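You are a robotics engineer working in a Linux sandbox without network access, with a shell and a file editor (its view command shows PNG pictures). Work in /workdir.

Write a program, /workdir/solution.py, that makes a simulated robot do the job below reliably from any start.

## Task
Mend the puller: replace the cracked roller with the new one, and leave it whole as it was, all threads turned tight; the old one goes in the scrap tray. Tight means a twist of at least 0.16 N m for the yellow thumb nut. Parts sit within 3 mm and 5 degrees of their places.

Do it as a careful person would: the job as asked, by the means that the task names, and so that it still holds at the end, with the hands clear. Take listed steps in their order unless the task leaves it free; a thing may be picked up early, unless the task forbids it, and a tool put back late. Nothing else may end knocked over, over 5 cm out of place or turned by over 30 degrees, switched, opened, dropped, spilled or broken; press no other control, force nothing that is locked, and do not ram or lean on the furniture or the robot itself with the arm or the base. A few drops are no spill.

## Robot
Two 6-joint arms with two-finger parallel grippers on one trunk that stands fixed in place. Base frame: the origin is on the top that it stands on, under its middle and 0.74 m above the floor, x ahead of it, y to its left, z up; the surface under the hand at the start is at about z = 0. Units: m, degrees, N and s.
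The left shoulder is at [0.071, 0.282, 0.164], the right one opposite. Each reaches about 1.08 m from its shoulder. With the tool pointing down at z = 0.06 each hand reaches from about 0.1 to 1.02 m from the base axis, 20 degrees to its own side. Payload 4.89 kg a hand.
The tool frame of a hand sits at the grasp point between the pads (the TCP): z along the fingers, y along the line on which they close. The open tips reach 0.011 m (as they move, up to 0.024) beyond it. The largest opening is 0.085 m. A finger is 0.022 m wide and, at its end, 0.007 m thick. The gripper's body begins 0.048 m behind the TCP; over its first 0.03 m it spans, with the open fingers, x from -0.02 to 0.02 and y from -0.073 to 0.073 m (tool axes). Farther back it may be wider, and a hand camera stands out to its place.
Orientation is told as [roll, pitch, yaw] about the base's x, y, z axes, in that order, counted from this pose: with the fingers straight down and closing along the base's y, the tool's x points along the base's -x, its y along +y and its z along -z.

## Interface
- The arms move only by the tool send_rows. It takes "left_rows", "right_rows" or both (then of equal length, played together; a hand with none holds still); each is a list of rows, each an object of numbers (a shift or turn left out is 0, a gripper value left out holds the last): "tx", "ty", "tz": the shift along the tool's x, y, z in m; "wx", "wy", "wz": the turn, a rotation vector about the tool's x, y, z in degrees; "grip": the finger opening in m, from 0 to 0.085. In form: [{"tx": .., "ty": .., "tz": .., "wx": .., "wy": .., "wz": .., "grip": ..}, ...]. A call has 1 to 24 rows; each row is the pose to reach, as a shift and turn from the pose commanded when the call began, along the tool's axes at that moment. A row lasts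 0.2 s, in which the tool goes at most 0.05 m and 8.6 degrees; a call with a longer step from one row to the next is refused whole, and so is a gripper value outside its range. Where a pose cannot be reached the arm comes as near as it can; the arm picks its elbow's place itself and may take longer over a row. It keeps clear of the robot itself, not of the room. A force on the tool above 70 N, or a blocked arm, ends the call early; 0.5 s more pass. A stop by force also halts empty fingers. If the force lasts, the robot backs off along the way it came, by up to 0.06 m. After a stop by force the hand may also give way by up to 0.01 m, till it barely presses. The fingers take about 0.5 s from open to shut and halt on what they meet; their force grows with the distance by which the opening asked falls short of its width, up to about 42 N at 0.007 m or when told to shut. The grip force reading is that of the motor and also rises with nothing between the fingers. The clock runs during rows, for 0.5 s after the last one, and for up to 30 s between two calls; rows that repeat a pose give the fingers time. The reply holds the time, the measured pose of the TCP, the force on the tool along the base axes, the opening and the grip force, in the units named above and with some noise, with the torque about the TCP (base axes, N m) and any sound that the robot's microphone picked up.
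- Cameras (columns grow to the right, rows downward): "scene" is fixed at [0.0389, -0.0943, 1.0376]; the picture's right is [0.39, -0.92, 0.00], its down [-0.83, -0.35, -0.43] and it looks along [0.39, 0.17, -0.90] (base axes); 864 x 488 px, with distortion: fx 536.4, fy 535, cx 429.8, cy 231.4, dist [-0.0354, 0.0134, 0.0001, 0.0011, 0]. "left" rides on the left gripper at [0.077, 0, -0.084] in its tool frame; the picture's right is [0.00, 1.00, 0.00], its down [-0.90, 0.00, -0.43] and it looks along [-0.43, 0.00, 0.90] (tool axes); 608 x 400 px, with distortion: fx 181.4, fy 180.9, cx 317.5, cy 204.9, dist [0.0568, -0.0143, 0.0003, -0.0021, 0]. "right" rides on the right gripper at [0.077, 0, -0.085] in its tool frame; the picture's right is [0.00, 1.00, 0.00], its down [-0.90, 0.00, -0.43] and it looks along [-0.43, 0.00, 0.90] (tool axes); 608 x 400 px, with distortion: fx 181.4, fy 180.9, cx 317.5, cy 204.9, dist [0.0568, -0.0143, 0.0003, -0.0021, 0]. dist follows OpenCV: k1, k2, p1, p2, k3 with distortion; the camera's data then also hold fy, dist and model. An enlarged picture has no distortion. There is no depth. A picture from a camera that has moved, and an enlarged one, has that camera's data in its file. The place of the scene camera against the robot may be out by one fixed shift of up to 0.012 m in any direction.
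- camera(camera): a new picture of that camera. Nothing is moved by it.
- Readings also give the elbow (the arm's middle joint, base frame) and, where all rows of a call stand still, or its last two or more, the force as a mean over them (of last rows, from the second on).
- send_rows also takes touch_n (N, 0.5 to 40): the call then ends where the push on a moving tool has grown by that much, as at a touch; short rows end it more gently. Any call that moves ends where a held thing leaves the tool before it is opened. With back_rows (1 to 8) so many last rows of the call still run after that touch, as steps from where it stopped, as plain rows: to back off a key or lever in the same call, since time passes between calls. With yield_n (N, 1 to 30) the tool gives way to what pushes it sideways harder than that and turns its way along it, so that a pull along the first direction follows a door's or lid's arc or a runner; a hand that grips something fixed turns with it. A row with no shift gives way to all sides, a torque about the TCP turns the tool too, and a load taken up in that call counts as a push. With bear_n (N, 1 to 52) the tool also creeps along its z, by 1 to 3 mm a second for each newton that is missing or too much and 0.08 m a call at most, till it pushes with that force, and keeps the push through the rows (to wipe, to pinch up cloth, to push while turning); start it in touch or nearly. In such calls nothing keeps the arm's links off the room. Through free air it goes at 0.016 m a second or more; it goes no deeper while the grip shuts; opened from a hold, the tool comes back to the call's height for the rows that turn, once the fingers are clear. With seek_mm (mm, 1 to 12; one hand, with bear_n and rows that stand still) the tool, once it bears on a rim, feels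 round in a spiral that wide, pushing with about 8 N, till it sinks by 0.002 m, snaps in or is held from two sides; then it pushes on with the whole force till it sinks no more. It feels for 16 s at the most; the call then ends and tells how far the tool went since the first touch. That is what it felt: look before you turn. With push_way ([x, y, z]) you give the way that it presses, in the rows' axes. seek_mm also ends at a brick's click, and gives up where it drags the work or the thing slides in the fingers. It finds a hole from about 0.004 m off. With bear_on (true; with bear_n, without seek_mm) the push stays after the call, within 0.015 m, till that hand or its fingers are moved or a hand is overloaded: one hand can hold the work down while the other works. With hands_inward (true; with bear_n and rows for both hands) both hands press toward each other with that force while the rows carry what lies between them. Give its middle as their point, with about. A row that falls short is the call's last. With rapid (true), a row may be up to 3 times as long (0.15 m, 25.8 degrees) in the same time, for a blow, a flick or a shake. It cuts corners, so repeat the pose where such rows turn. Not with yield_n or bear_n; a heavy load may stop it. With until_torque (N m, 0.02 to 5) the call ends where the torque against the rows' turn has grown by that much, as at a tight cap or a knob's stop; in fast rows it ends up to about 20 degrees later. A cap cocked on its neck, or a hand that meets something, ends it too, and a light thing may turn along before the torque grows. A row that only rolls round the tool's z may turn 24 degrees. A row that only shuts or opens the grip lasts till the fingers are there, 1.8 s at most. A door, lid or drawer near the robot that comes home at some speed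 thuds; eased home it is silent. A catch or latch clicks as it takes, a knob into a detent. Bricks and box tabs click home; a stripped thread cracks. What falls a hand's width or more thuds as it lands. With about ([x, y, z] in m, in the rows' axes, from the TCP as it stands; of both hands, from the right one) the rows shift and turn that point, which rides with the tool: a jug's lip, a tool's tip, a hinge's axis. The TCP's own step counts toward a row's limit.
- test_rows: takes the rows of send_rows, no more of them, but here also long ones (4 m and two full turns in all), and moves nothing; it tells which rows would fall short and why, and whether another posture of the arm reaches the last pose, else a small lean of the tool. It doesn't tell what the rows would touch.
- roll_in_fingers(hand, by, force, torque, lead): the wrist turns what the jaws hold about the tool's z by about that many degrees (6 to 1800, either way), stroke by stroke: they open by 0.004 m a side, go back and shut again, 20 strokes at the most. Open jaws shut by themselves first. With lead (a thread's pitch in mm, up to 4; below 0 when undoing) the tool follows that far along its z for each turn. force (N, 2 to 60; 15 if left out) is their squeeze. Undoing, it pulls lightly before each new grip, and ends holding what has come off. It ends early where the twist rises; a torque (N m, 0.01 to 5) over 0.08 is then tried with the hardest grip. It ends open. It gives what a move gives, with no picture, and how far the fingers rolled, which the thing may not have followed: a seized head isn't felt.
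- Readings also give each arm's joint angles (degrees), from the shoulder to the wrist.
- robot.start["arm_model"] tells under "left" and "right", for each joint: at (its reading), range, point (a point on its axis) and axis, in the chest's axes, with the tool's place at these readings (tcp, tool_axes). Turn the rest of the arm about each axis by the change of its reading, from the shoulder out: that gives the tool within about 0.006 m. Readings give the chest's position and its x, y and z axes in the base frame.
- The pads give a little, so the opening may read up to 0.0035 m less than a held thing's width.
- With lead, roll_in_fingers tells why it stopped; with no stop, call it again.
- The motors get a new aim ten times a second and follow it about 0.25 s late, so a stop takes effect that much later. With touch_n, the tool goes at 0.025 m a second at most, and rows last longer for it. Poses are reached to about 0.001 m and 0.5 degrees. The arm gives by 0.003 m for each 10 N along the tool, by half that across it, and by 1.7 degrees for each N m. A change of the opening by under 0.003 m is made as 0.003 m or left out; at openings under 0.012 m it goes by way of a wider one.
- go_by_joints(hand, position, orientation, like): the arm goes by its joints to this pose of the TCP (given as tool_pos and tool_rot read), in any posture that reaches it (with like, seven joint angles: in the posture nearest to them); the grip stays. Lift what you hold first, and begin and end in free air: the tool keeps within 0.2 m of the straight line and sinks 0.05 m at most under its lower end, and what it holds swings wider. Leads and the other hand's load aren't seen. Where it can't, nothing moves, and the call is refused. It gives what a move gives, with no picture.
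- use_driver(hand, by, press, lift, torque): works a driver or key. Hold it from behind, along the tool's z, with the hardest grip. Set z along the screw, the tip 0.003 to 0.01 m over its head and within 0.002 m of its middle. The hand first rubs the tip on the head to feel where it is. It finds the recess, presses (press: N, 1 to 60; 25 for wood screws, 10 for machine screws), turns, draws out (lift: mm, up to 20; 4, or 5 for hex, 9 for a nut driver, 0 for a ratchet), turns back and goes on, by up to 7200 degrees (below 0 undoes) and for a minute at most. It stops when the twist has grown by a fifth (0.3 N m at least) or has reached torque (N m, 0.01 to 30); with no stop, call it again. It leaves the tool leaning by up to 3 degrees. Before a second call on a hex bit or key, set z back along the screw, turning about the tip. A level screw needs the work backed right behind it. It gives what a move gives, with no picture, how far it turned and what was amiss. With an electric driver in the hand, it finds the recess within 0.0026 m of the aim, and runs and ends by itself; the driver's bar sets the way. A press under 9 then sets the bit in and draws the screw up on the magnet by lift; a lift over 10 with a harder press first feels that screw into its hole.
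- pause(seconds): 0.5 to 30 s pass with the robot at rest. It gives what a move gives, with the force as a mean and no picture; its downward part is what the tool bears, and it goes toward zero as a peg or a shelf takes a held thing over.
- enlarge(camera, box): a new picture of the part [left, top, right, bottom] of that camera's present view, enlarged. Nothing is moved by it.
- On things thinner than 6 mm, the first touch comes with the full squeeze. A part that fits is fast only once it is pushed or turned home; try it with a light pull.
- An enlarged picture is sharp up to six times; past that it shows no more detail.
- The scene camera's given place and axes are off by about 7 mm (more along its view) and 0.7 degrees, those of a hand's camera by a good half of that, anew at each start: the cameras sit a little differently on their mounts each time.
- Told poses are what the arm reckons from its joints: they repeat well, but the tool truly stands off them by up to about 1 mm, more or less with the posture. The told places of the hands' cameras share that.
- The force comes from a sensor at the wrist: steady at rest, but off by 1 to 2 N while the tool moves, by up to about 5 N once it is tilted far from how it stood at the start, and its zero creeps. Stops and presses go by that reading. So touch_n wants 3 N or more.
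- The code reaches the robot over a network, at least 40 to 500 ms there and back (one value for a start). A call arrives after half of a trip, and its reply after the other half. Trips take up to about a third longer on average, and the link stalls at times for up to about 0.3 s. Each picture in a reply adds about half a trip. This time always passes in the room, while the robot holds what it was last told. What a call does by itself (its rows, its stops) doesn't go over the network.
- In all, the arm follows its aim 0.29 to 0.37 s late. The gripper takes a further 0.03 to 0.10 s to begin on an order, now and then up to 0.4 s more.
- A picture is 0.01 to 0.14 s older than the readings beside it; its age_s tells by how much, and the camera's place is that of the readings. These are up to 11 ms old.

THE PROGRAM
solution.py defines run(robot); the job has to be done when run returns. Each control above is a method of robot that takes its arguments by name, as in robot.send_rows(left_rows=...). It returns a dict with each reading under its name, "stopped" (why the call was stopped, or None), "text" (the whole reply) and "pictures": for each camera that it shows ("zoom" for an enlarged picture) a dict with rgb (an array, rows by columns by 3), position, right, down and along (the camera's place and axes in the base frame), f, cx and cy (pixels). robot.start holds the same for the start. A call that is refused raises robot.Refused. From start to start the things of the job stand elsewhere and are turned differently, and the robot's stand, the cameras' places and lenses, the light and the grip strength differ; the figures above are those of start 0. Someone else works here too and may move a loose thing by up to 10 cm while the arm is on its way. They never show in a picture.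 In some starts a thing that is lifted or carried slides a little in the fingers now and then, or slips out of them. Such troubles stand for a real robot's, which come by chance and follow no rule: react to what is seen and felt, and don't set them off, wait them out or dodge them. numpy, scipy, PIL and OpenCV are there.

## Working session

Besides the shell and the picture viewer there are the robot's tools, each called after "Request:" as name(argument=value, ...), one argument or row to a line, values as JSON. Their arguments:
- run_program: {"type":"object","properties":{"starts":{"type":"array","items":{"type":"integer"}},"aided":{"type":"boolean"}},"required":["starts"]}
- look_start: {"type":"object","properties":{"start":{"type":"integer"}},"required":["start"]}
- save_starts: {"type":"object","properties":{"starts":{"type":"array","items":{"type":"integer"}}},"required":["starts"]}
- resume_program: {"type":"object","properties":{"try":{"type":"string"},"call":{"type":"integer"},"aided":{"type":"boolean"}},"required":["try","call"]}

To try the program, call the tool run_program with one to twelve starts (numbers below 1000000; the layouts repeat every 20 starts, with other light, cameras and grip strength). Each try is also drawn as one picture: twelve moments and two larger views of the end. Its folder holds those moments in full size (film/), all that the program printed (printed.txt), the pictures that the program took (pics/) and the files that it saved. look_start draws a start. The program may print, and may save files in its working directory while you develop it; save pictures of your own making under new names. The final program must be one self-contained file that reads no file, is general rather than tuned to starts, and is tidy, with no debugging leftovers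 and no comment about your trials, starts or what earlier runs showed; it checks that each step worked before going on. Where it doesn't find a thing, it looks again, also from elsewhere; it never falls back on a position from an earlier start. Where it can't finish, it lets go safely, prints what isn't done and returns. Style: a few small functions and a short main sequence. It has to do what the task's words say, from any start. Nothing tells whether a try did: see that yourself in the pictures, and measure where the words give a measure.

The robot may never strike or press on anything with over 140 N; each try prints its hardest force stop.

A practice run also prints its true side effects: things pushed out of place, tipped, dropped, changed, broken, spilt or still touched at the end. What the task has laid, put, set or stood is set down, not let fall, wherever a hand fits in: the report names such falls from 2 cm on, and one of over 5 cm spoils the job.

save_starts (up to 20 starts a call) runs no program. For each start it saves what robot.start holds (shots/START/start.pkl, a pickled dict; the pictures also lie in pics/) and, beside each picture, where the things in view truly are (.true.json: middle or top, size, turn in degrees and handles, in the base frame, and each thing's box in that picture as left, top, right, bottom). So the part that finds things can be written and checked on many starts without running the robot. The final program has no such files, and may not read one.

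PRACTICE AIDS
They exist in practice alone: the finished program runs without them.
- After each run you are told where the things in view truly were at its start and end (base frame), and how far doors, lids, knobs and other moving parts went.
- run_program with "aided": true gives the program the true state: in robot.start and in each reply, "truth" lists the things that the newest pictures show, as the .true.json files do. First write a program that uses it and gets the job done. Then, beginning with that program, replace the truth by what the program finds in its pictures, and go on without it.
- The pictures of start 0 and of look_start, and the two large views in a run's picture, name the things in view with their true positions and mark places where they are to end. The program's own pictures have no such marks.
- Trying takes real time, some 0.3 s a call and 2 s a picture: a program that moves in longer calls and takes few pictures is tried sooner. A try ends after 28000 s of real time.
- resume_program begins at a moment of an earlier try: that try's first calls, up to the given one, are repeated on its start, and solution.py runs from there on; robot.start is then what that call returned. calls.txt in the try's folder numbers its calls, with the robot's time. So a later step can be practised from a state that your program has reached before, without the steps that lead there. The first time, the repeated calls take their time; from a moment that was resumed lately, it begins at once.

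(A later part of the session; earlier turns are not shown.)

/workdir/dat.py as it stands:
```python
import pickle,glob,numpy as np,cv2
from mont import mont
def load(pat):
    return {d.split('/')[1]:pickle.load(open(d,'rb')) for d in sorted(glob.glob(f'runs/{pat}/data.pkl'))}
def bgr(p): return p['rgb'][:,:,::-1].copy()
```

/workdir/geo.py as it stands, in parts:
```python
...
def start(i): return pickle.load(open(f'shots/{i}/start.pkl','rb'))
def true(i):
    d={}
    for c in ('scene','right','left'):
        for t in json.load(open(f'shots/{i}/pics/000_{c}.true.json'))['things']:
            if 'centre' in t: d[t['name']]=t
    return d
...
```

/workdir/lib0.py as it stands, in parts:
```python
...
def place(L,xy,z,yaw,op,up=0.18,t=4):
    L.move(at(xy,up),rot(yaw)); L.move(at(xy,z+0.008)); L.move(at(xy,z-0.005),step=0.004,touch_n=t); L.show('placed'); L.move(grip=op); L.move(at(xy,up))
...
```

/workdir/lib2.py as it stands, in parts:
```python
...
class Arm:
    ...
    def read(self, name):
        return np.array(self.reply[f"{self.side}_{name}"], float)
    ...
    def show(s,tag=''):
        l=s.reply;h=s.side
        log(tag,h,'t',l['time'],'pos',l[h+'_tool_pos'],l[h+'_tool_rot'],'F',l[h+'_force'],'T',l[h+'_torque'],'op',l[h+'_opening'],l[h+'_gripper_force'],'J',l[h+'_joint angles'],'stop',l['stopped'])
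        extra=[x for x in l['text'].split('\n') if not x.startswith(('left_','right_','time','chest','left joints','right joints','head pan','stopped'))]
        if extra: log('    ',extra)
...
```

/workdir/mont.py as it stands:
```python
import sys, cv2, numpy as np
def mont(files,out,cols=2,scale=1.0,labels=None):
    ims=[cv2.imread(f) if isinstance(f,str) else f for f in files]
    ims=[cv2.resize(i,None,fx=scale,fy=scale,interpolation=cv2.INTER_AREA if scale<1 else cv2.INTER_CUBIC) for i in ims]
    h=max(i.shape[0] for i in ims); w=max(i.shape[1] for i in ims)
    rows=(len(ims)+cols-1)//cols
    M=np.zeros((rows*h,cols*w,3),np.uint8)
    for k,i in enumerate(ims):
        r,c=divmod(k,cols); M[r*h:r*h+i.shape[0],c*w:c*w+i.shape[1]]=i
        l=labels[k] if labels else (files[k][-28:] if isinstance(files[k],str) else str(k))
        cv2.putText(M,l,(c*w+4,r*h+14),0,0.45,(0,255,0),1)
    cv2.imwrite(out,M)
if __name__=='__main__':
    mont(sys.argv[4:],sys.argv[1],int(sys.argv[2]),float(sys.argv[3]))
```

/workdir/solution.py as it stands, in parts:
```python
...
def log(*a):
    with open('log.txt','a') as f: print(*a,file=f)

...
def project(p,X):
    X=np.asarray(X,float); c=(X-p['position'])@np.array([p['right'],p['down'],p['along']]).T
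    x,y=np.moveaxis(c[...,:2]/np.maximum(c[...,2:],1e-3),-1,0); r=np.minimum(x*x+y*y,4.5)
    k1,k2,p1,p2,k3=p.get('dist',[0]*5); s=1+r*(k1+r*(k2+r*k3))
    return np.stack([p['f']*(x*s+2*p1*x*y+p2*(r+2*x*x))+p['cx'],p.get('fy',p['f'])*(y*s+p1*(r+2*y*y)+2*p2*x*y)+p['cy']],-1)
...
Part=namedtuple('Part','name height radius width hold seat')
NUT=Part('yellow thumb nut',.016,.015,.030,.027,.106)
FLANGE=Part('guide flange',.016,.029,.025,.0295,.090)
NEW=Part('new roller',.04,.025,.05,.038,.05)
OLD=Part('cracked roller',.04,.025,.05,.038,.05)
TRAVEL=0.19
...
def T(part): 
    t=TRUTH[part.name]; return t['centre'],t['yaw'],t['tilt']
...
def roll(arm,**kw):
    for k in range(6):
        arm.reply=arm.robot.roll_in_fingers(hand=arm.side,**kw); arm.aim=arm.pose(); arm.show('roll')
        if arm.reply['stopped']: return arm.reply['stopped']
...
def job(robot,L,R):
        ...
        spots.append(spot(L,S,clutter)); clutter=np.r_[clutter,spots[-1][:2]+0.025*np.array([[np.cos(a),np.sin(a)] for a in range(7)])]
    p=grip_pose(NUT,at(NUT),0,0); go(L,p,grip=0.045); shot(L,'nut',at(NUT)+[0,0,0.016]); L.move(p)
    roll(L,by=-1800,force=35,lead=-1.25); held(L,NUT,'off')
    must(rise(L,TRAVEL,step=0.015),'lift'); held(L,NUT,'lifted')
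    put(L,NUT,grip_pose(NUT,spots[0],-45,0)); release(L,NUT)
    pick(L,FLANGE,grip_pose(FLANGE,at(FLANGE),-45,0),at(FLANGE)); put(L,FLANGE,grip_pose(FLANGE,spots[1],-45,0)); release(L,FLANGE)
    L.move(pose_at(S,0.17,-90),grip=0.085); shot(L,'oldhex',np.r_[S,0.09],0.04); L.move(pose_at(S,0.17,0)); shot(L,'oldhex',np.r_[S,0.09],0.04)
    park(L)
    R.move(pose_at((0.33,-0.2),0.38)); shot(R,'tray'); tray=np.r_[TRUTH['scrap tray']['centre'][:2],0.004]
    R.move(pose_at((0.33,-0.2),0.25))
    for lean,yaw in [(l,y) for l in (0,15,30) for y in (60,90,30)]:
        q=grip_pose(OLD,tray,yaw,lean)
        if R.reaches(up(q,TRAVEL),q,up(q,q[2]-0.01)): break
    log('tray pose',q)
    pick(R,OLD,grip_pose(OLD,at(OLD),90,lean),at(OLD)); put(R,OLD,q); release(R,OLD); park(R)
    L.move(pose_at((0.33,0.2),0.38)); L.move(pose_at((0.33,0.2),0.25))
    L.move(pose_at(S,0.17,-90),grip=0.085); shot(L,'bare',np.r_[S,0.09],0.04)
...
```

```bash
mkdir -p /workdir/old && cd /workdir && cp solution.py old/aided_solution.py && cat > core.py <<'EOF'
"""Mend the webbing puller: nut and flange off, cracked roller into the tray, new roller, flange and nut on.

Lengths are in m and angles in degrees. A pose is [x, y, z, roll, lean, yaw], with the yaw counted on past
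half a turn, as the wrist winds.
"""
from collections import namedtuple
from itertools import product

import cv2
import numpy as np
from scipy import ndimage, optimize
from scipy.interpolate import interp1d
from scipy.spatial import cKDTree
from scipy.spatial.transform import Rotation

# width: where the fingers take the part; hold: the TCP's height over its middle; seat: the height of its middle
# on the shaft; colour: range of hue and of strength; rings: edges as radius, height behind, height in front.
Part = namedtuple("Part", "name radius height width hold seat colour rings")
NUT = Part("thumb nut", 0.015, 0.016, 0.030, 0.019, 0.114, (60, 115, 0.22, 9),
           ((0.00425, 0.008, 0.008), (0.0146, 0.008, 0.008), (0.0146, 0.008, -0.008)))
FLANGE = Part("guide flange", 0.029, 0.016, 0.025, 0.0215, 0.098, (215, 265, 0.2, 9),
              ((0.0046, 0.0077, 0.008), (0.0127, 0.0076, 0.0076), (0.029, -0.0046, -0.0068)))
NEW = Part("new roller", 0.025, 0.04, 0.05, 0.018, 0.07, (13, 55, 0.35, 9),
           ((0.0135, 0.02, 0.02), (0.025, 0.0185, -0.0185)))
OLD = NEW._replace(name="cracked roller", colour=(10, 50, 0.08, 0.45))
PINCH = Part("pinch roller", 0.0205, 0, 0, 0, 0.087, None, ((0.0205, 0, 0),))
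TRAY = Part("scrap tray", 0.06, 0.03, 0, 0, 0, (-15, 14, 0.25, 9), ())

PINCH_OFFSET = 0.046  # from the shaft to the pinch roller's axis
STUD_TIP = 0.120      # height of the shaft's threaded end
THREAD = 0.008        # how far the nut travels on it
PITCH_MM = 1.25
TRAY_FLOOR = 0.004
TRAVEL = 0.19         # TCP height at which a held part clears the puller
TIGHT = 0.2           # N m that the nut has to hold against, with a margin
UP = np.array([0.0, 0.0, 1.0])


class Setback(Exception):
    """A step went wrong; another try may do it."""


def require(condition, trouble):
    if not condition:
        raise Setback(trouble)


# ---------------------------------------------------------------- geometry

def unit(vectors):
    return vectors / np.linalg.norm(vectors, axis=-1, keepdims=True)


def heading(angles):
    turn = np.radians(angles)
    return np.stack([np.cos(turn), np.sin(turn), 0 * turn], -1)


def lattice(middle, reach, pitch):
    ticks = [m + pitch * np.arange(-round(r / pitch), round(r / pitch) + 1) for m, r in zip(middle, reach)]
    return np.stack(np.meshgrid(*ticks, indexing="ij"), -1)


def axes(pose):
    """The tool's x, y and z as columns."""
    return Rotation.from_euler("xyz", pose[3:], degrees=True).as_matrix() @ np.diag([-1.0, 1.0, -1.0])


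def at_height(pose, z):
    return np.r_[pose[:2], z, pose[3:]]


def resting_height(part, axis):
    """How high the part's middle is over what it stands or lies on."""
    return part.height / 2 * abs(axis[2]) + part.radius * np.hypot(*axis[:2])


def grip_pose(part, centre, yaw, lean=0.0):
    """The pose that puts the ends of the pads on the part."""
    pose = np.r_[centre + UP * (part.hold - 0.016 + 0.008 * np.sin(np.radians(lean))), 0, lean, yaw]
    pose[:3] -= 0.016 * axes(pose)[:, 2]
    return pose


# ---------------------------------------------------------------- pictures

def project(view, points):
    local = (points - view["position"]) @ np.array([view["right"], view["down"], view["along"]]).T
    x, y = np.moveaxis(local[..., :2] / np.maximum(local[..., 2:], 1e-3), -1, 0)
    k1, k2, p1, p2, k3 = view.get("dist", [0] * 5)
    r = np.minimum(x * x + y * y, 4.5)
    bulge = 1 + r * (k1 + r * (k2 + r * k3))
    u = x * bulge + 2 * p1 * x * y + p2 * (r + 2 * x * x)
    v = y * bulge + 2 * p2 * x * y + p1 * (r + 2 * y * y)
    return np.stack([view["f"] * u + view["cx"], view.get("fy", view["f"]) * v + view["cy"]], -1)


def sample(image, view, points, outside=0.0):
    pixels = project(view, points).astype(np.float32).reshape(len(points), -1, 2)
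    values = cv2.remap(image.astype(np.float32, copy=False), pixels, None, cv2.INTER_LINEAR, borderValue=[outside] * 4)
    return values.reshape(points.shape[:-1] + image.shape[2:])


def remount(view, mount):
    """The view with its camera shifted and turned by the error of its mount."""
    frame = np.array([view["right"], view["down"], view["along"]])
    right, down, along = Rotation.from_rotvec(mount[3:]).as_matrix() @ frame
    return dict(view, position=view["position"] + mount[:3] @ frame, right=right, down=down, along=along)


def develop(picture, mount):
    light = np.log(cv2.GaussianBlur(picture["rgb"].astype(np.float32), (0, 0), 0.8) + 15)
    return remount(dict(picture, light=light), mount)


def coloured(view, part):
    """The pixels in the part's colour, with the picture's own cast taken out."""
    tint = view["light"][..., :2] - view["light"][..., 1:]
    red, green = np.moveaxis(tint - np.median(tint, (0, 1)), -1, 0)
    hue, strength = (np.degrees(np.arctan2(green, red)) + 60) % 360 - 60, np.hypot(red, green)
    first, last, palest, deepest = part.colour
    return (first < hue) & (hue < last) & (palest < strength) & (strength < deepest)


def sightings(views, part, low=-0.03, high=0.17):
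    """Places where two views agree on a patch of the part's colour and size, the likeliest first."""
    pitch = 0.006
    cells = lattice((0.25, 0, (low + high) / 2), (0.35, 0.55, (high - low) / 2), pitch)
    votes = np.sort([sample(coloured(view, part), view, cells) for view in views], 0)[-2:][0]
    near, far = (ndimage.gaussian_filter(votes, k * part.radius / pitch) for k in (0.6, 1.2))
    score = near - far
    peaks = (score == ndimage.maximum_filter(score, 9)) & (score > 0.04)
    return list(cells[peaks][np.argsort(-score[peaks])][:4])


def clutter(views):
    """Points of the top that no view shows as bare."""
    pitch, gaps = 0.004, []
    cells = lattice((0.25, 0, 0), (0.35, 0.55, 0), pitch)[:, :, 0]
    for view in views:
        edges = np.hypot(cv2.Sobel(view["light"], -1, 1, 0), cv2.Sobel(view["light"], -1, 0, 1)).max(2) / 8
        gaps.append(ndimage.distance_transform_edt(sample(edges, view, cells, outside=1) < 0.05) * pitch)
    return cells[np.max(gaps, 0) < 0.005][:, :2]


def outline(part, centre, axis, view):
    """Points on the edges that a round part shows in the view, and their normals across the line of sight."""
    sight = view["position"] - centre
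    axis = axis if axis @ sight > 0 else -axis
    across = unit(np.cross(axis, sight))
    out = heading(np.arange(0, 361, 2)) @ np.array([across, np.cross(axis, across), axis])
    loops = []
    for radius, behind, front in part.rings:
        loop = centre + radius * out + np.where(out @ sight > radius, front, behind)[:, None] * axis
        run = np.r_[0, np.linalg.norm(np.cross(np.diff(loop, axis=0), sight), axis=1).cumsum()]
        loops.append(interp1d(run, loop, axis=0)(np.linspace(0, run[-1], 64, endpoint=False)))
    normals = np.cross(np.roll(loops, -1, 1) - np.roll(loops, 1, 1), np.array(loops) - view["position"])
    return np.concatenate(loops), unit(np.concatenate(normals))


def contrast(view, points, normals, width):
    """How sharply the picture changes across an outline, from 0 to 1."""
    inner, outer = (sample(view["light"], view, points + side * width * normals) for side in (-1, 1))
    step = np.linalg.norm(outer - inner, axis=-1)
    return (step / (step + 0.15)).mean(-1)


def search(views, part, centre, axis, reach):
    """Shift the part's outline to where it lies best on edges; gives the match and the place."""
    for pitch in (0.002, 0.0007):
        shifts, match = lattice((0, 0, 0), reach, pitch).reshape(-1, 1, 3), 0
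        for view in views:
            points, normals = outline(part, centre, axis, view)
            match = match + contrast(view, points + shifts, normals, 0.7 * pitch)
        centre, reach = centre + shifts[match.argmax(), 0], np.minimum(reach, pitch)
    return match.max(), centre


def edge_misses(view, part, centre, axis, span):
    """How far the picture's edges lie off the outline, how clear they are, and how a small move changes that."""
    points, normals = outline(part, centre, axis, view)
    steps = np.linspace(-span, span, 33)
    lines = np.exp(sample(view["light"], view, points[:, None] + steps[:, None] * normals[:, None]))
    edge = np.linalg.norm(np.gradient(lines, steps, axis=1), axis=-1) / lines.mean((1, 2))[:, None] + 1e-3
    swell = np.repeat(np.eye(len(part.rings)), 64, 0)
    effect = np.c_[normals, np.cross(points - centre, normals), swell]
    return edge ** 4 @ steps / (edge ** 4).sum(1), edge.max(1) / (edge.max(1) + 400), effect


def refine(views, part, centre, axis, reach, tilt):
    """Draw the outline onto the edges beside it, passing over those that don't belong to the part."""
    stiffness = np.diag(0.0002 ** 2 / (np.r_[reach, [tilt] * 3, [1e-4] * len(part.rings)] + 1e-7) ** 2)
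    for span in (0.0016, 0.0012, 0.0008, 0.0008, 0.0008, 0.0008):
        miss, clear, effect = map(np.concatenate, zip(*(edge_misses(v, part, centre, axis, span) for v in views)))
        step = np.zeros(len(stiffness))
        for _ in range(5):
            weighted = effect.T * (clear / (1 + ((miss - effect @ step) / (0.4 * span)) ** 2)) ** 2
            step = np.linalg.solve(weighted @ effect + stiffness, weighted @ miss)
        centre, axis = centre + step[:3], Rotation.from_rotvec(step[3:6]).apply(axis)
    return centre, axis


def clearness(views, part, centre, axis):
    """How much sharper the pictures are on the part's outline than just beside it."""
    scores = []
    for view in views:
        points, normals = outline(part, centre, axis, view)
        on, *beside = (contrast(view, points + off * normals, normals, 0.0005) for off in (0, -0.0016, 0.0016))
        scores.append(on - np.mean(beside))
    return np.mean(scores)


def fit(views, part, guess, reach, directions=(UP,), tilt=0.0):
    """The part's middle and axis within reach (x, y, z) of a guess, or None if it isn't seen there."""
    rough = sorted(((*search(views, part, guess, axis, reach), axis) for axis in directions), key=lambda r: -r[0])
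    fits = [refine(views, part, centre, axis, reach, tilt) for _, centre, axis in rough[:3]]
    best = max(fits, key=lambda found: clearness(views, part, *found))
    return best if clearness(views, part, *best) > 0.1 else None
EOF
cat > t5.py <<'EOF'
from dat import *; from core import *; import core,time
np.set_printoptions(precision=2,suppress=True,linewidth=200)
D=load('04[12]_*'); Z=np.zeros(6)
def calib(views,tops):
    def misfit(x):
        seen=[(project(remount(v,x[2:]),np.r_[x[:2],NUT.seat+0.008])-project(v,t+0.008*UP))/v['f']*np.linalg.norm(t-v['position']) for v,t in zip(views,tops)]
        return np.r_[np.ravel(seen)/0.00015,x[2:5]/0.004,x[5:]/0.007]
    r=optimize.least_squares(misfit,np.r_[np.mean(tops,0)[:2],np.zeros(6)],loss='soft_l1',x_scale=0.001)
    return r.x[:2],r.x[2:],r.fun[:-6]*0.15
M=pickle.load(open('v/M.pkl','rb'))
for k in D:
    t0=time.time(); V=[develop(d['zoom'],Z) for d in D[k][2:9]]; X=np.array(D[k][2]['X'])-0.008*UP
    F=[fit([v],NUT,X+[0.004,-0.003,0],(0.016,0.016,0.01)) for v in V]
    S,m,res=calib(V,[f[0] for f in F])
    V2=[remount(v,m) for v in V]
    F2=[fit([v],NUT,np.r_[S,NUT.seat],(0.004,0.004,0.004),tilt=0.1) for v in V2]
    print(k[4:],(S-X[:2])*1000,(S-M[k][0])*1000,'res',np.abs(res).max().round(2),'sc',min(clearness([v],NUT,*f) for v,f in zip(V,F)).round(2),'dz',np.array([f[0][2]-NUT.seat for f in F2])*1000,'tilt',np.degrees(max(np.hypot(*f[1][:2]) for f in F2)).round(1),round(time.time()-t0,1))
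    sv=[develop(d['full'],Z) for d in D[k][:2]]; T=D[k][1]['truth']; t0=time.time()
    print('    ',[((np.array(sightings(sv,p)[:1])-T[n]['centre'])*1000).round().tolist()+[len(sightings(sv,p))] for p,n in ((NUT,'yellow thumb nut'),(NEW,'new roller'),(TRAY,'scrap tray'))],round(time.time()-t0,1))
EOF
python t5.py
```

```text
start10 [-0.13  0.54] [-0.01 -0.03] res 0.19 sc 0.43 dz [-1.77 -1.17 -0.64  1.77  1.26 -1.69  2.48] tilt 4.2 0.9
     [[[-2.0, -2.0, 4.0], 2], [[-11.0, -14.0, -4.0], 1], [[10.0, -20.0, -47.0], 1]] 1.1
start11 [1.03 0.09] [-0.01 -0.02] res 0.24 sc 0.45 dz [-1.83  0.74  0.33  1.56  2.92 -1.79  1.  ] tilt 4.5 0.8
     [[[2.0, -4.0, -8.0], 4], [[14.0, -6.0, -16.0], 1], [[8.0, -22.0, -47.0], 1]] 1.0
start18 [-0.22 -0.08] [-0.   -0.02] res 0.12 sc 0.46 dz [-1.44  2.16  2.21  2.55  2.66 -1.95  2.53] tilt 4.5 0.8
     [[[4.0, 2.0, 10.0], 4], [[3.0, -10.0, 8.0], 3], [[4.0, -22.0, -47.0], 1]] 1.1
start101 [-0.59 -0.61] [-0.01 -0.02] res 0.15 sc 0.5 dz [-2.65 -1.61 -0.4   1.51  2.14 -3.04 -1.17] tilt 4.3 0.8
     [[[0.0, -2.0, -2.0], 3], [[3.0, 0.0, -52.0], 2], [[6.0, -20.0, -47.0], 1]] 1.0
start102 [-0.27 -0.04] [-0.01 -0.01] res 0.18 sc 0.5 dz [-2.22  0.43  0.84 -1.39  2.63 -2.68 -0.74] tilt 4.5 0.7
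     [[[4.0, 0.0, -2.0], 4], [[4.0, 5.0, -52.0], 2], [[10.0, -24.0, -47.0], 1]] 1.0
start103 [0.4  0.75] [-0.02 -0.03] res 0.22 sc 0.46 dz [-1.18 -1.38  1.87  1.57  2.24 -1.64  1.45] tilt 4.3 0.8
     [[[0.0, 2.0, 10.0], 3], [[-1.0, 7.0, -52.0], 2], [[0.0, -34.0, -47.0], 1]] 1.1
start104 [ 0.23 -0.45] [-0.01 -0.02] res 0.16 sc 0.48 dz [-1.61 -0.4   0.18  1.63  2.53 -1.38 -0.17] tilt 4.3 0.8
     [[[-2.0, -2.0, -2.0], 3], [[-6.0, -12.0, -4.0], 1], [[4.0, -20.0, -47.0], 1]] 1.1
start105 [-0.17 -0.41] [-0.01 -0.02] res 0.12 sc 0.51 dz [-2.79 -0.73  0.8   0.7   1.64 -2.78 -0.1 ] tilt 4.5 0.9
     [[[0.0, -2.0, 10.0], 4], [[-2.0, -6.0, -52.0], 2], [[6.0, -32.0, -47.0], 1]] 1.1
start107 [0.09 0.38] [-0.01 -0.02] res 0.37 sc 0.45 dz [-2.02 -1.15  0.9   0.99  2.71 -1.75 -0.39] tilt 4.6 0.8
     [[[0.0, -2.0, 4.0], 4], [[1.0, 7.0, -52.0], 2], [[6.0, -26.0, -47.0], 1]] 1.1
start108 [-0.46  0.5 ] [-0.02 -0.03] res 0.1 sc 0.45 dz [-2.2   0.3   2.69  2.37  3.27 -1.3   2.33] tilt 4.0 0.8
     [[[4.0, -4.0, -8.0], 4], [[-11.0, -7.0, -22.0], 1], [[10.0, -16.0, -47.0], 1]] 1.1
start109 [-0.17  0.29] [-0.02 -0.03] res 0.27 sc 0.48 dz [-1.88  0.54  1.69  1.41  2.26 -1.41  1.52] tilt 4.2 0.8
     [[[-2.0, -2.0, 10.0], 3], [[-2.0, -11.0, -52.0], 2], [[10.0, -32.0, -47.0], 1]] 1.0
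start112 [-0.75 -0.15] [-0.01 -0.02] res 0.24 sc 0.45 dz [-2.    0.42  1.66  1.1   2.19 -2.11  1.03] tilt 3.9 0.8
     [[[-6.0, -4.0, 4.0], 3], [[2.0, 2.0, -52.0], 1], [[6.0, -28.0, -47.0], 1]] 1.1
start113 [-0.31  0.25] [-0.01 -0.02] res 0.14 sc 0.46 dz [-2.97 -1.68 -0.2   0.64  2.08 -3.23  0.28] tilt 4.4 0.8
     [[[-2.0, -4.0, 4.0], 3], [[-6.0, 1.0, -52.0], 2], [[4.0, -16.0, -47.0], 1]] 1.1
start114 [-0.24 -0.42] [-0.01 -0.02] res 0.12 sc 0.48 dz [-1.75 -0.09  1.25  1.48  2.94 -1.72  1.65] tilt 4.5 0.8
     [[[2.0, -6.0, 4.0], 4], [[3.0, -9.0, -52.0], 1], [[-4.0, -36.0, -47.0], 1]] 1.0
start117 [ 0.09 -0.5 ] [-0.01 -0.01] res 0.21 sc 0.45 dz [-1.94 -1.02  0.78  1.12  2.04 -2.2  -1.31] tilt 4.1 0.7
     [[[-4.0, 0.0, 4.0], 4], [[-4.0, -3.0, -52.0], 2], [[2.0, -24.0, -47.0], 1]] 1.0
```

```bash
cd /workdir && cat > t6.py <<'EOF'
from dat import *; from core import *; import core,time
np.set_printoptions(precision=2,suppress=True,linewidth=200)
def draw(v,part,c,a):
    im=bgr(v)
    for u in project(v,outline(part,c,a,v)[0]): cv2.circle(im,(int(u[0]*16),int(u[1]*16)),14,(0,255,0),-1,cv2.LINE_AA,4)
    return im
D=load('04[12]_*'); M=pickle.load(open('v/M.pkl','rb')); ims=[]
k='042_start102'; S,m=M[k]
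for j in (2,4): 
    v=develop(D[k][j]['zoom'],m); ims.append(draw(v,NUT,np.r_[S,NUT.seat],UP)[:,110:500])
D=load('044_start205')['044_start205']
for d in D:
    for tag,p in (('yellow thumb nut lowered',NUT),('flange lowered',FLANGE),('new roller lowered',NEW)):
        if tag in d['tag']:
            v=develop(d['zoom'],np.zeros(6)); f=fit([v],p,np.array(d['X'])-UP*p.height/2,(0.012,0.012,0.008)); ims.append(draw(v,p,*f)[:,110:500])
mont(ims[:2]+ims[-3:]+ims[2:3],'v/a.png',3,1.3)
EOF
python t6.py
```

```text
(no output)
```

View /workdir/v/a.png

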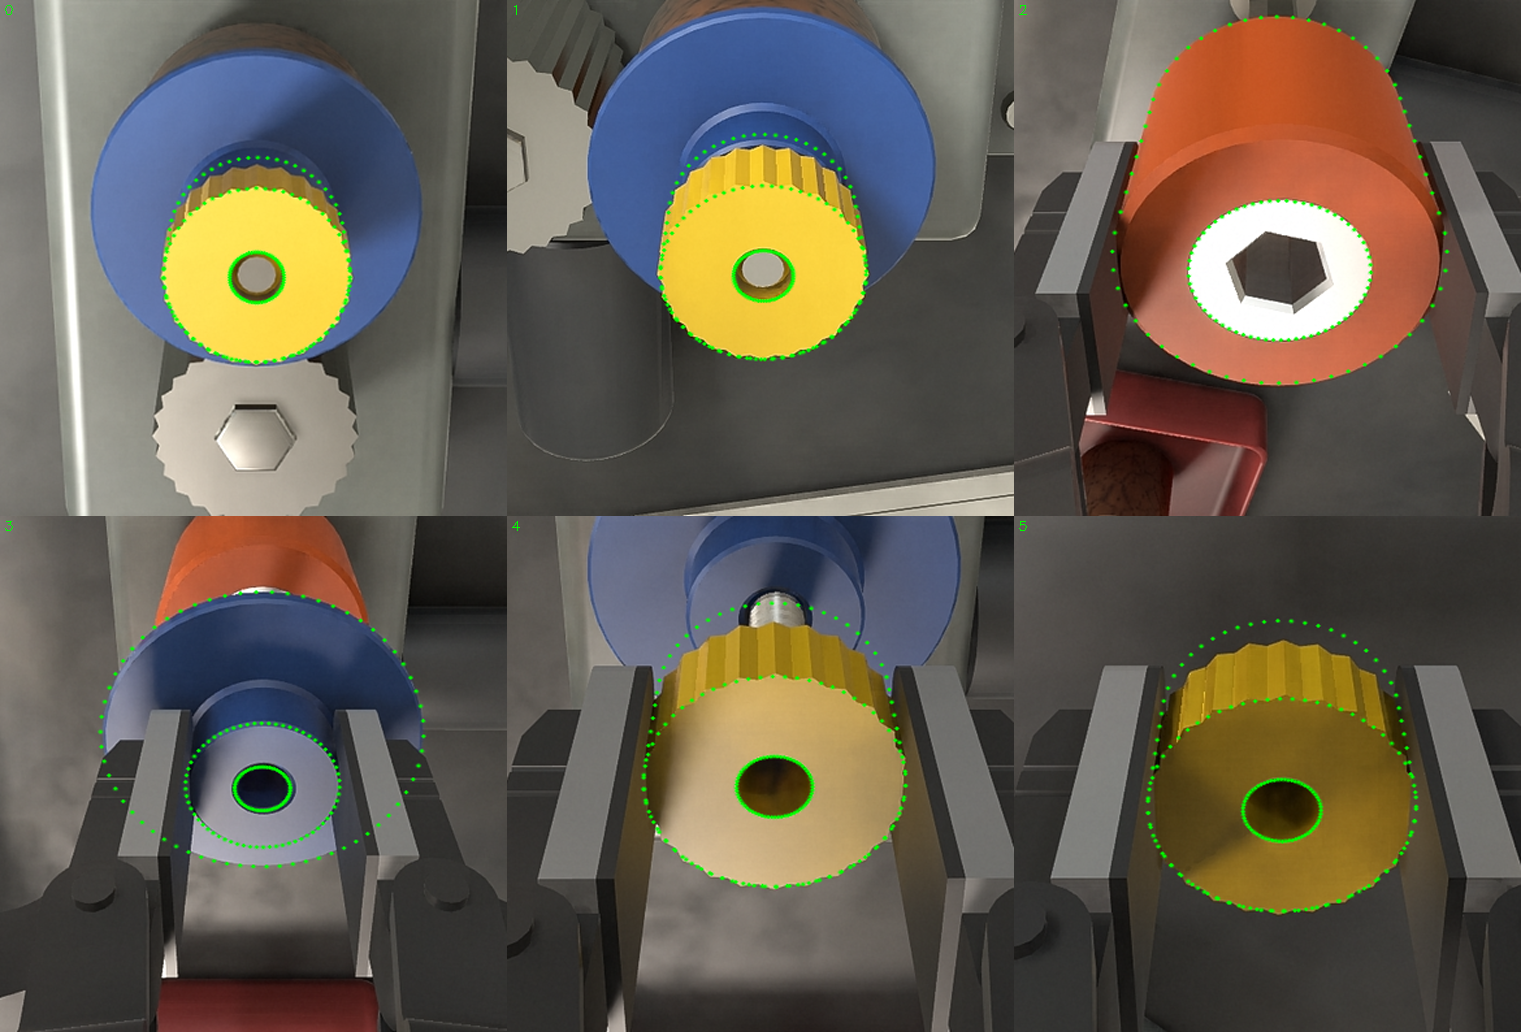

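```bash
cd /workdir && cat > t7.py <<'EOF'
from dat import *; from core import *; import core,time
np.set_printoptions(precision=2,suppress=True,linewidth=200)
D=load('04[12]_*'); M=pickle.load(open('v/M.pkl','rb'))
V=[(develop(d['zoom'],M[k][1]),np.r_[M[k][0],NUT.seat]) for k in D for d in D[k][2:9]]
for h in (-0.002,-0.003,-0.0035,-0.004,-0.0045,-0.005):
    P=NUT._replace(rings=((0.0146,0.008,h),)); print(h,np.mean([clearness([v],P,c,UP) for v,c in V[::3]]).round(3),end='; ')
print()
for r3,h in ((0.0146,-0.004),):
  P=NUT._replace(rings=((0.00425,.008,.008),(0.0146,.008,.008),(r3,0.008,h)))
  m=np.array([edge_misses(v,P,c,UP,0.0008)[0] for v,c in V]).reshape(len(V),3,16,4)*1000
  print(np.median(m,(0,3)))
  F=[fit([v],P,c,(0.004,0.004,0.004),tilt=0.1) for v,c in V]
  dz=np.array([f[0][2]-NUT.seat for f in F]).reshape(-1,7)*1000; print(dz.mean(0),dz.std(0)); print(np.degrees([np.hypot(*f[1][:2]) for f in F]).reshape(-1,7).mean(0))
  F=[fit([v],P,c,(0.004,0.004,0.004)) for v,c in V]
  dz=np.array([f[0][2]-NUT.seat for f in F]).reshape(-1,7)*1000; print(dz.mean(0),dz.std(0))
EOF
python t7.py
```

```text
-0.002 0.575; -0.003 0.61; -0.0035 0.618; -0.004 0.616; -0.0045 0.6; -0.005 0.575; 
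[[-0.03 -0.01 -0.01 -0.01 -0.01 -0.01 -0.02 -0.02 -0.04 -0.02  0.03  0.02  0.01  0.03  0.01 -0.04]
 [-0.13 -0.02 -0.07 -0.   -0.12  0.02 -0.1   0.01 -0.25 -0.15 -0.13  0.   -0.14 -0.06 -0.19 -0.25]
 [-0.09 -0.08 -0.   -0.07 -0.05 -0.02 -0.06 -0.18 -0.14  0.07  0.25  0.21  0.21  0.2  -0.06 -0.23]]
[ 0.12 -0.23 -0.09 -0.01  0.57  0.33  0.21] [0.44 0.48 0.44 0.35 0.45 0.54 0.51]
[0.79 0.44 0.54 0.58 0.41 1.2  0.49]
[ 0.17 -0.2   0.04  0.1   0.56  0.35  0.32] [0.44 0.48 0.48 0.38 0.47 0.57 0.51]
```

```bash
cd /workdir && python - <<'EOF'
import pickle,glob,numpy as np
np.set_printoptions(precision=2,suppress=True,linewidth=200)
P=[pickle.load(open(f,'rb')) for f in glob.glob('shots/*/start.pkl')]
for s in ('left','right'):
    a=np.array([p[s+'_tool_pos']+p[s+'_tool_rot'] for p in P]); print(s,len(a),a.min(0),a.max(0))
import json,collections
c=collections.Counter()
for f in glob.glob('shots/*/**/*scene*.true.json',recursive=True)+glob.glob('pics/**/*scene*.true.json',recursive=True):
    t=json.load(open(f)); t=t if isinstance(t,list) else t.get('things',t)
    for x in t: c[(x['name'],str(x.get('size')))]+=1
print(c)
s=open('core.py').read()
s=s.replace("(0.0146, 0.008, -0.008)))","(0.0146, 0.008, -0.0037)))")
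s=s.replace("def sightings(views, part, low=-0.03, high=0.17):","def sightings(views, part, low=0.004, high=0.16):")
s=s.replace("near, far = (ndimage.gaussian_filter(votes, k * part.radius / pitch) for k in (0.6, 1.2))","near, far = (ndimage.gaussian_filter(votes, k * part.radius / pitch) for k in ((0.6, 0.6, 0.4), (1.2, 1.2, 0.4)))")
s=s.replace("k * part.radius / pitch) for k in ((0.6, 0.6, 0.4), (1.2, 1.2, 0.4)))","np.array([k, k, 0.4]) * part.radius / pitch) for k in (0.6, 1.2))")
open('core.py','w').write(s)
EOF
python t5.py | grep -v start
```

```text
left 19 [ 0.45  0.06  0.31 -0.1  -0.1  -0.1 ] [0.66 0.6  0.41 0.   0.2  0.1 ]
right 19 [ 0.46 -0.41  0.3   0.   -0.1  -0.1 ] [0.61 0.01 0.41 0.2  0.1  0.2 ]
Counter({('new roller', '[0.05, 0.05, 0.04]'): 19, ('guide flange', '[0.058, 0.058, 0.016]'): 19, ('yellow thumb nut', '[0.03, 0.03, 0.016]'): 19, ('cracked roller', '[0.05, 0.05, 0.04]'): 19, ('scrap tray', '[0.11, 0.11]'): 19, ('leaflet', '[0.42, 0.193, 0.265]'): 19, ('thread cone', '[0.066, 0.066, 0.135]'): 18, ('scrap tray', '[0.14, 0.12, 0.03]'): 12})
     [[[-2.0, -2.0, 4.0], 2], [[-11.0, -14.0, -16.0], 1], [[4.0, 4.0, -11.0], 1]] 0.8
     [[[2.0, -4.0, -8.0], 4], [[14.0, -6.0, -16.0], 1], [[8.0, 14.0, -11.0], 1]] 0.9
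     [[[4.0, 2.0, 10.0], 4], [[3.0, -10.0, -4.0], 2], [[4.0, -4.0, -11.0], 1]] 0.8
     [[[0.0, -2.0, -2.0], 3], [[-15.0, -6.0, -16.0], 1], [[0.0, 4.0, -11.0], 1]] 0.9
     [[[4.0, 0.0, -2.0], 4], [[-8.0, -7.0, 8.0], 1], [[4.0, 6.0, -11.0], 1]] 0.8
     [[[0.0, 2.0, 10.0], 3], [[-13.0, -11.0, 14.0], 1], [[0.0, -4.0, -11.0], 1]] 0.8
     [[[-2.0, -2.0, 4.0], 3], [[-12.0, -12.0, -16.0], 1], [[-2.0, 4.0, -11.0], 1]] 0.8
     [[[0.0, -2.0, 10.0], 4], [[16.0, -6.0, -16.0], 1], [[0.0, -8.0, -11.0], 1]] 0.8
     [[[0.0, -2.0, 4.0], 4], [[-17.0, -5.0, -16.0], 1], [[0.0, 4.0, -11.0], 1]] 0.8
     [[[4.0, -4.0, -8.0], 4], [[-17.0, -7.0, -16.0], 1], [[4.0, 2.0, -11.0], 1]] 0.9
     [[[-2.0, -2.0, 10.0], 3], [[-2.0, 13.0, 8.0], 1], [[-2.0, -2.0, -11.0], 1]] 0.8
     [[[-6.0, -4.0, 4.0], 3], [[-16.0, -10.0, -16.0], 1], [[0.0, -4.0, -11.0], 1]] 0.9
     [[[-2.0, -4.0, 4.0], 3], [[-12.0, 1.0, 14.0], 1], [[-2.0, 2.0, -11.0], 1]] 0.9
     [[[2.0, -6.0, 4.0], 4], [[-15.0, -9.0, -16.0], 1], [[-4.0, -6.0, -11.0], 1]] 0.8
     [[[-4.0, 0.0, 4.0], 4], [[14.0, 3.0, -16.0], 1], [[2.0, 6.0, -11.0], 1]] 0.8
```

```bash
cd /workdir && python - <<'EOF'
s=open('core.py').read()
s=s.replace("    return (first < hue) & (hue < last) & (palest < strength) & (strength < deepest)","    return ndimage.binary_fill_holes((first < hue) & (hue < last) & (palest < strength) & (strength < deepest))")
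s=s.replace("np.array([k, k, 0.4]) * part.radius / pitch) for k in (0.6, 1.2))","np.array([k, k, 0.6]) * part.radius / pitch, mode='constant') for k in (0.7, 1.4))")
open('core.py','w').write(s)
EOF
python t5.py | grep -v start
```

```text
     [[[-2.0, -2.0, 4.0], 2], [[-5.0, -2.0, 8.0], 1], [[-8.0, 28.0, 37.0], 1]] 0.9
     [[[2.0, -4.0, -8.0], 4], [[8.0, -6.0, 8.0], 1], [[8.0, 38.0, 31.0], 1]] 0.9
     [[[4.0, 2.0, 10.0], 4], [[3.0, 2.0, 8.0], 1], [[10.0, 20.0, 37.0], 1]] 0.9
     [[[0.0, -2.0, -2.0], 3], [[-3.0, -6.0, 8.0], 1], [[0.0, 28.0, 37.0], 1]] 0.9
     [[[4.0, 0.0, -2.0], 3], [[4.0, -1.0, 8.0], 1], [[-8.0, 30.0, 37.0], 1]] 0.9
     [[[0.0, 2.0, 10.0], 3], [[-1.0, 1.0, 14.0], 1], [[-6.0, 32.0, 37.0], 1]] 0.9
     [[[-2.0, -2.0, -2.0], 3], [[0.0, 0.0, 8.0], 1], [[-8.0, 28.0, 37.0], 1]] 0.9
     [[[0.0, -2.0, 10.0], 3], [[-2.0, -6.0, 14.0], 1], [[-6.0, 16.0, 37.0], 1]] 0.9
     [[[0.0, -2.0, 4.0], 4], [[-5.0, -5.0, 14.0], 1], [[-6.0, 28.0, 37.0], 1]] 0.9
     [[[4.0, -4.0, -8.0], 4], [[-5.0, -7.0, 8.0], 1], [[-8.0, 26.0, 37.0], 1]] 1.0
     [[[-2.0, -2.0, 10.0], 3], [[-2.0, 1.0, 14.0], 1], [[-8.0, 22.0, 37.0], 1]] 1.0
     [[[-6.0, -4.0, 4.0], 3], [[-4.0, -4.0, 8.0], 1], [[-6.0, 14.0, 37.0], 1]] 1.0
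     [[[-2.0, -4.0, 4.0], 2], [[0.0, 1.0, 8.0], 1], [[-8.0, 20.0, 37.0], 1]] 0.9
     [[[2.0, -6.0, 4.0], 3], [[-3.0, -9.0, 8.0], 1], [[-4.0, 24.0, 37.0], 1]] 0.9
     [[[-4.0, 0.0, 4.0], 4], [[-4.0, 3.0, 8.0], 1], [[-4.0, 30.0, 37.0], 1]] 0.9
```

```bash
cd /workdir && python - <<'EOF'
s=open('core.py').read()
s=s.replace("low=0.004, high=0.16","low=-0.05, high=0.18").replace(", mode='constant')",")")
open('core.py','w').write(s)
t=open('t5.py').read().replace("sightings(sv,p)[:1]","sightings(sv,p,*((0.02,0.02) if p is TRAY else ()))[:1]")
open('t5.py','w').write(t)
EOF
python t5.py | grep -v start
```

```text
     [[[-2.0, -2.0, 5.0], 2], [[-5.0, 4.0, -9.0], 1], [[4.0, -2.0, 5.0], 1]] 1.1
     [[[2.0, -4.0, -7.0], 4], [[2.0, 0.0, -15.0], 1], [[8.0, 8.0, 5.0], 1]] 1.0
     [[[4.0, 2.0, 11.0], 4], [[3.0, 2.0, 3.0], 1], [[4.0, -4.0, 5.0], 1]] 1.1
     [[[0.0, -2.0, -1.0], 3], [[3.0, 0.0, -9.0], 1], [[0.0, -2.0, 5.0], 1]] 1.1
     [[[4.0, 0.0, -1.0], 4], [[4.0, -1.0, -3.0], 1], [[4.0, 0.0, 5.0], 1]] 1.1
     [[[0.0, 2.0, 11.0], 3], [[-1.0, 1.0, 3.0], 1], [[0.0, -4.0, 5.0], 1]] 1.2
     [[[-2.0, -2.0, -1.0], 3], [[0.0, 0.0, -9.0], 1], [[-2.0, -2.0, 5.0], 1]] 1.1
     [[[0.0, -2.0, 11.0], 3], [[-2.0, -6.0, 3.0], 1], [[0.0, -8.0, 5.0], 1]] 1.1
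     [[[0.0, -2.0, 5.0], 4], [[1.0, 1.0, -3.0], 1], [[0.0, -2.0, 5.0], 1]] 1.1
     [[[4.0, -4.0, -7.0], 4], [[1.0, -1.0, -15.0], 1], [[4.0, 2.0, 5.0], 1]] 1.0
     [[[-2.0, -2.0, 5.0], 3], [[-2.0, -5.0, 3.0], 1], [[-2.0, -8.0, 5.0], 1]] 1.1
     [[[-6.0, -4.0, 5.0], 3], [[-4.0, -4.0, 3.0], 1], [[0.0, -10.0, 5.0], 1]] 1.1
     [[[-2.0, -4.0, 5.0], 3], [[0.0, 1.0, -3.0], 1], [[-2.0, -4.0, 5.0], 1]] 1.1
     [[[2.0, -6.0, 5.0], 4], [[-3.0, -9.0, 3.0], 1], [[-4.0, -12.0, 5.0], 1]] 1.0
     [[[-4.0, 0.0, -1.0], 4], [[-4.0, 3.0, -3.0], 1], [[2.0, 0.0, 5.0], 1]] 1.1
```

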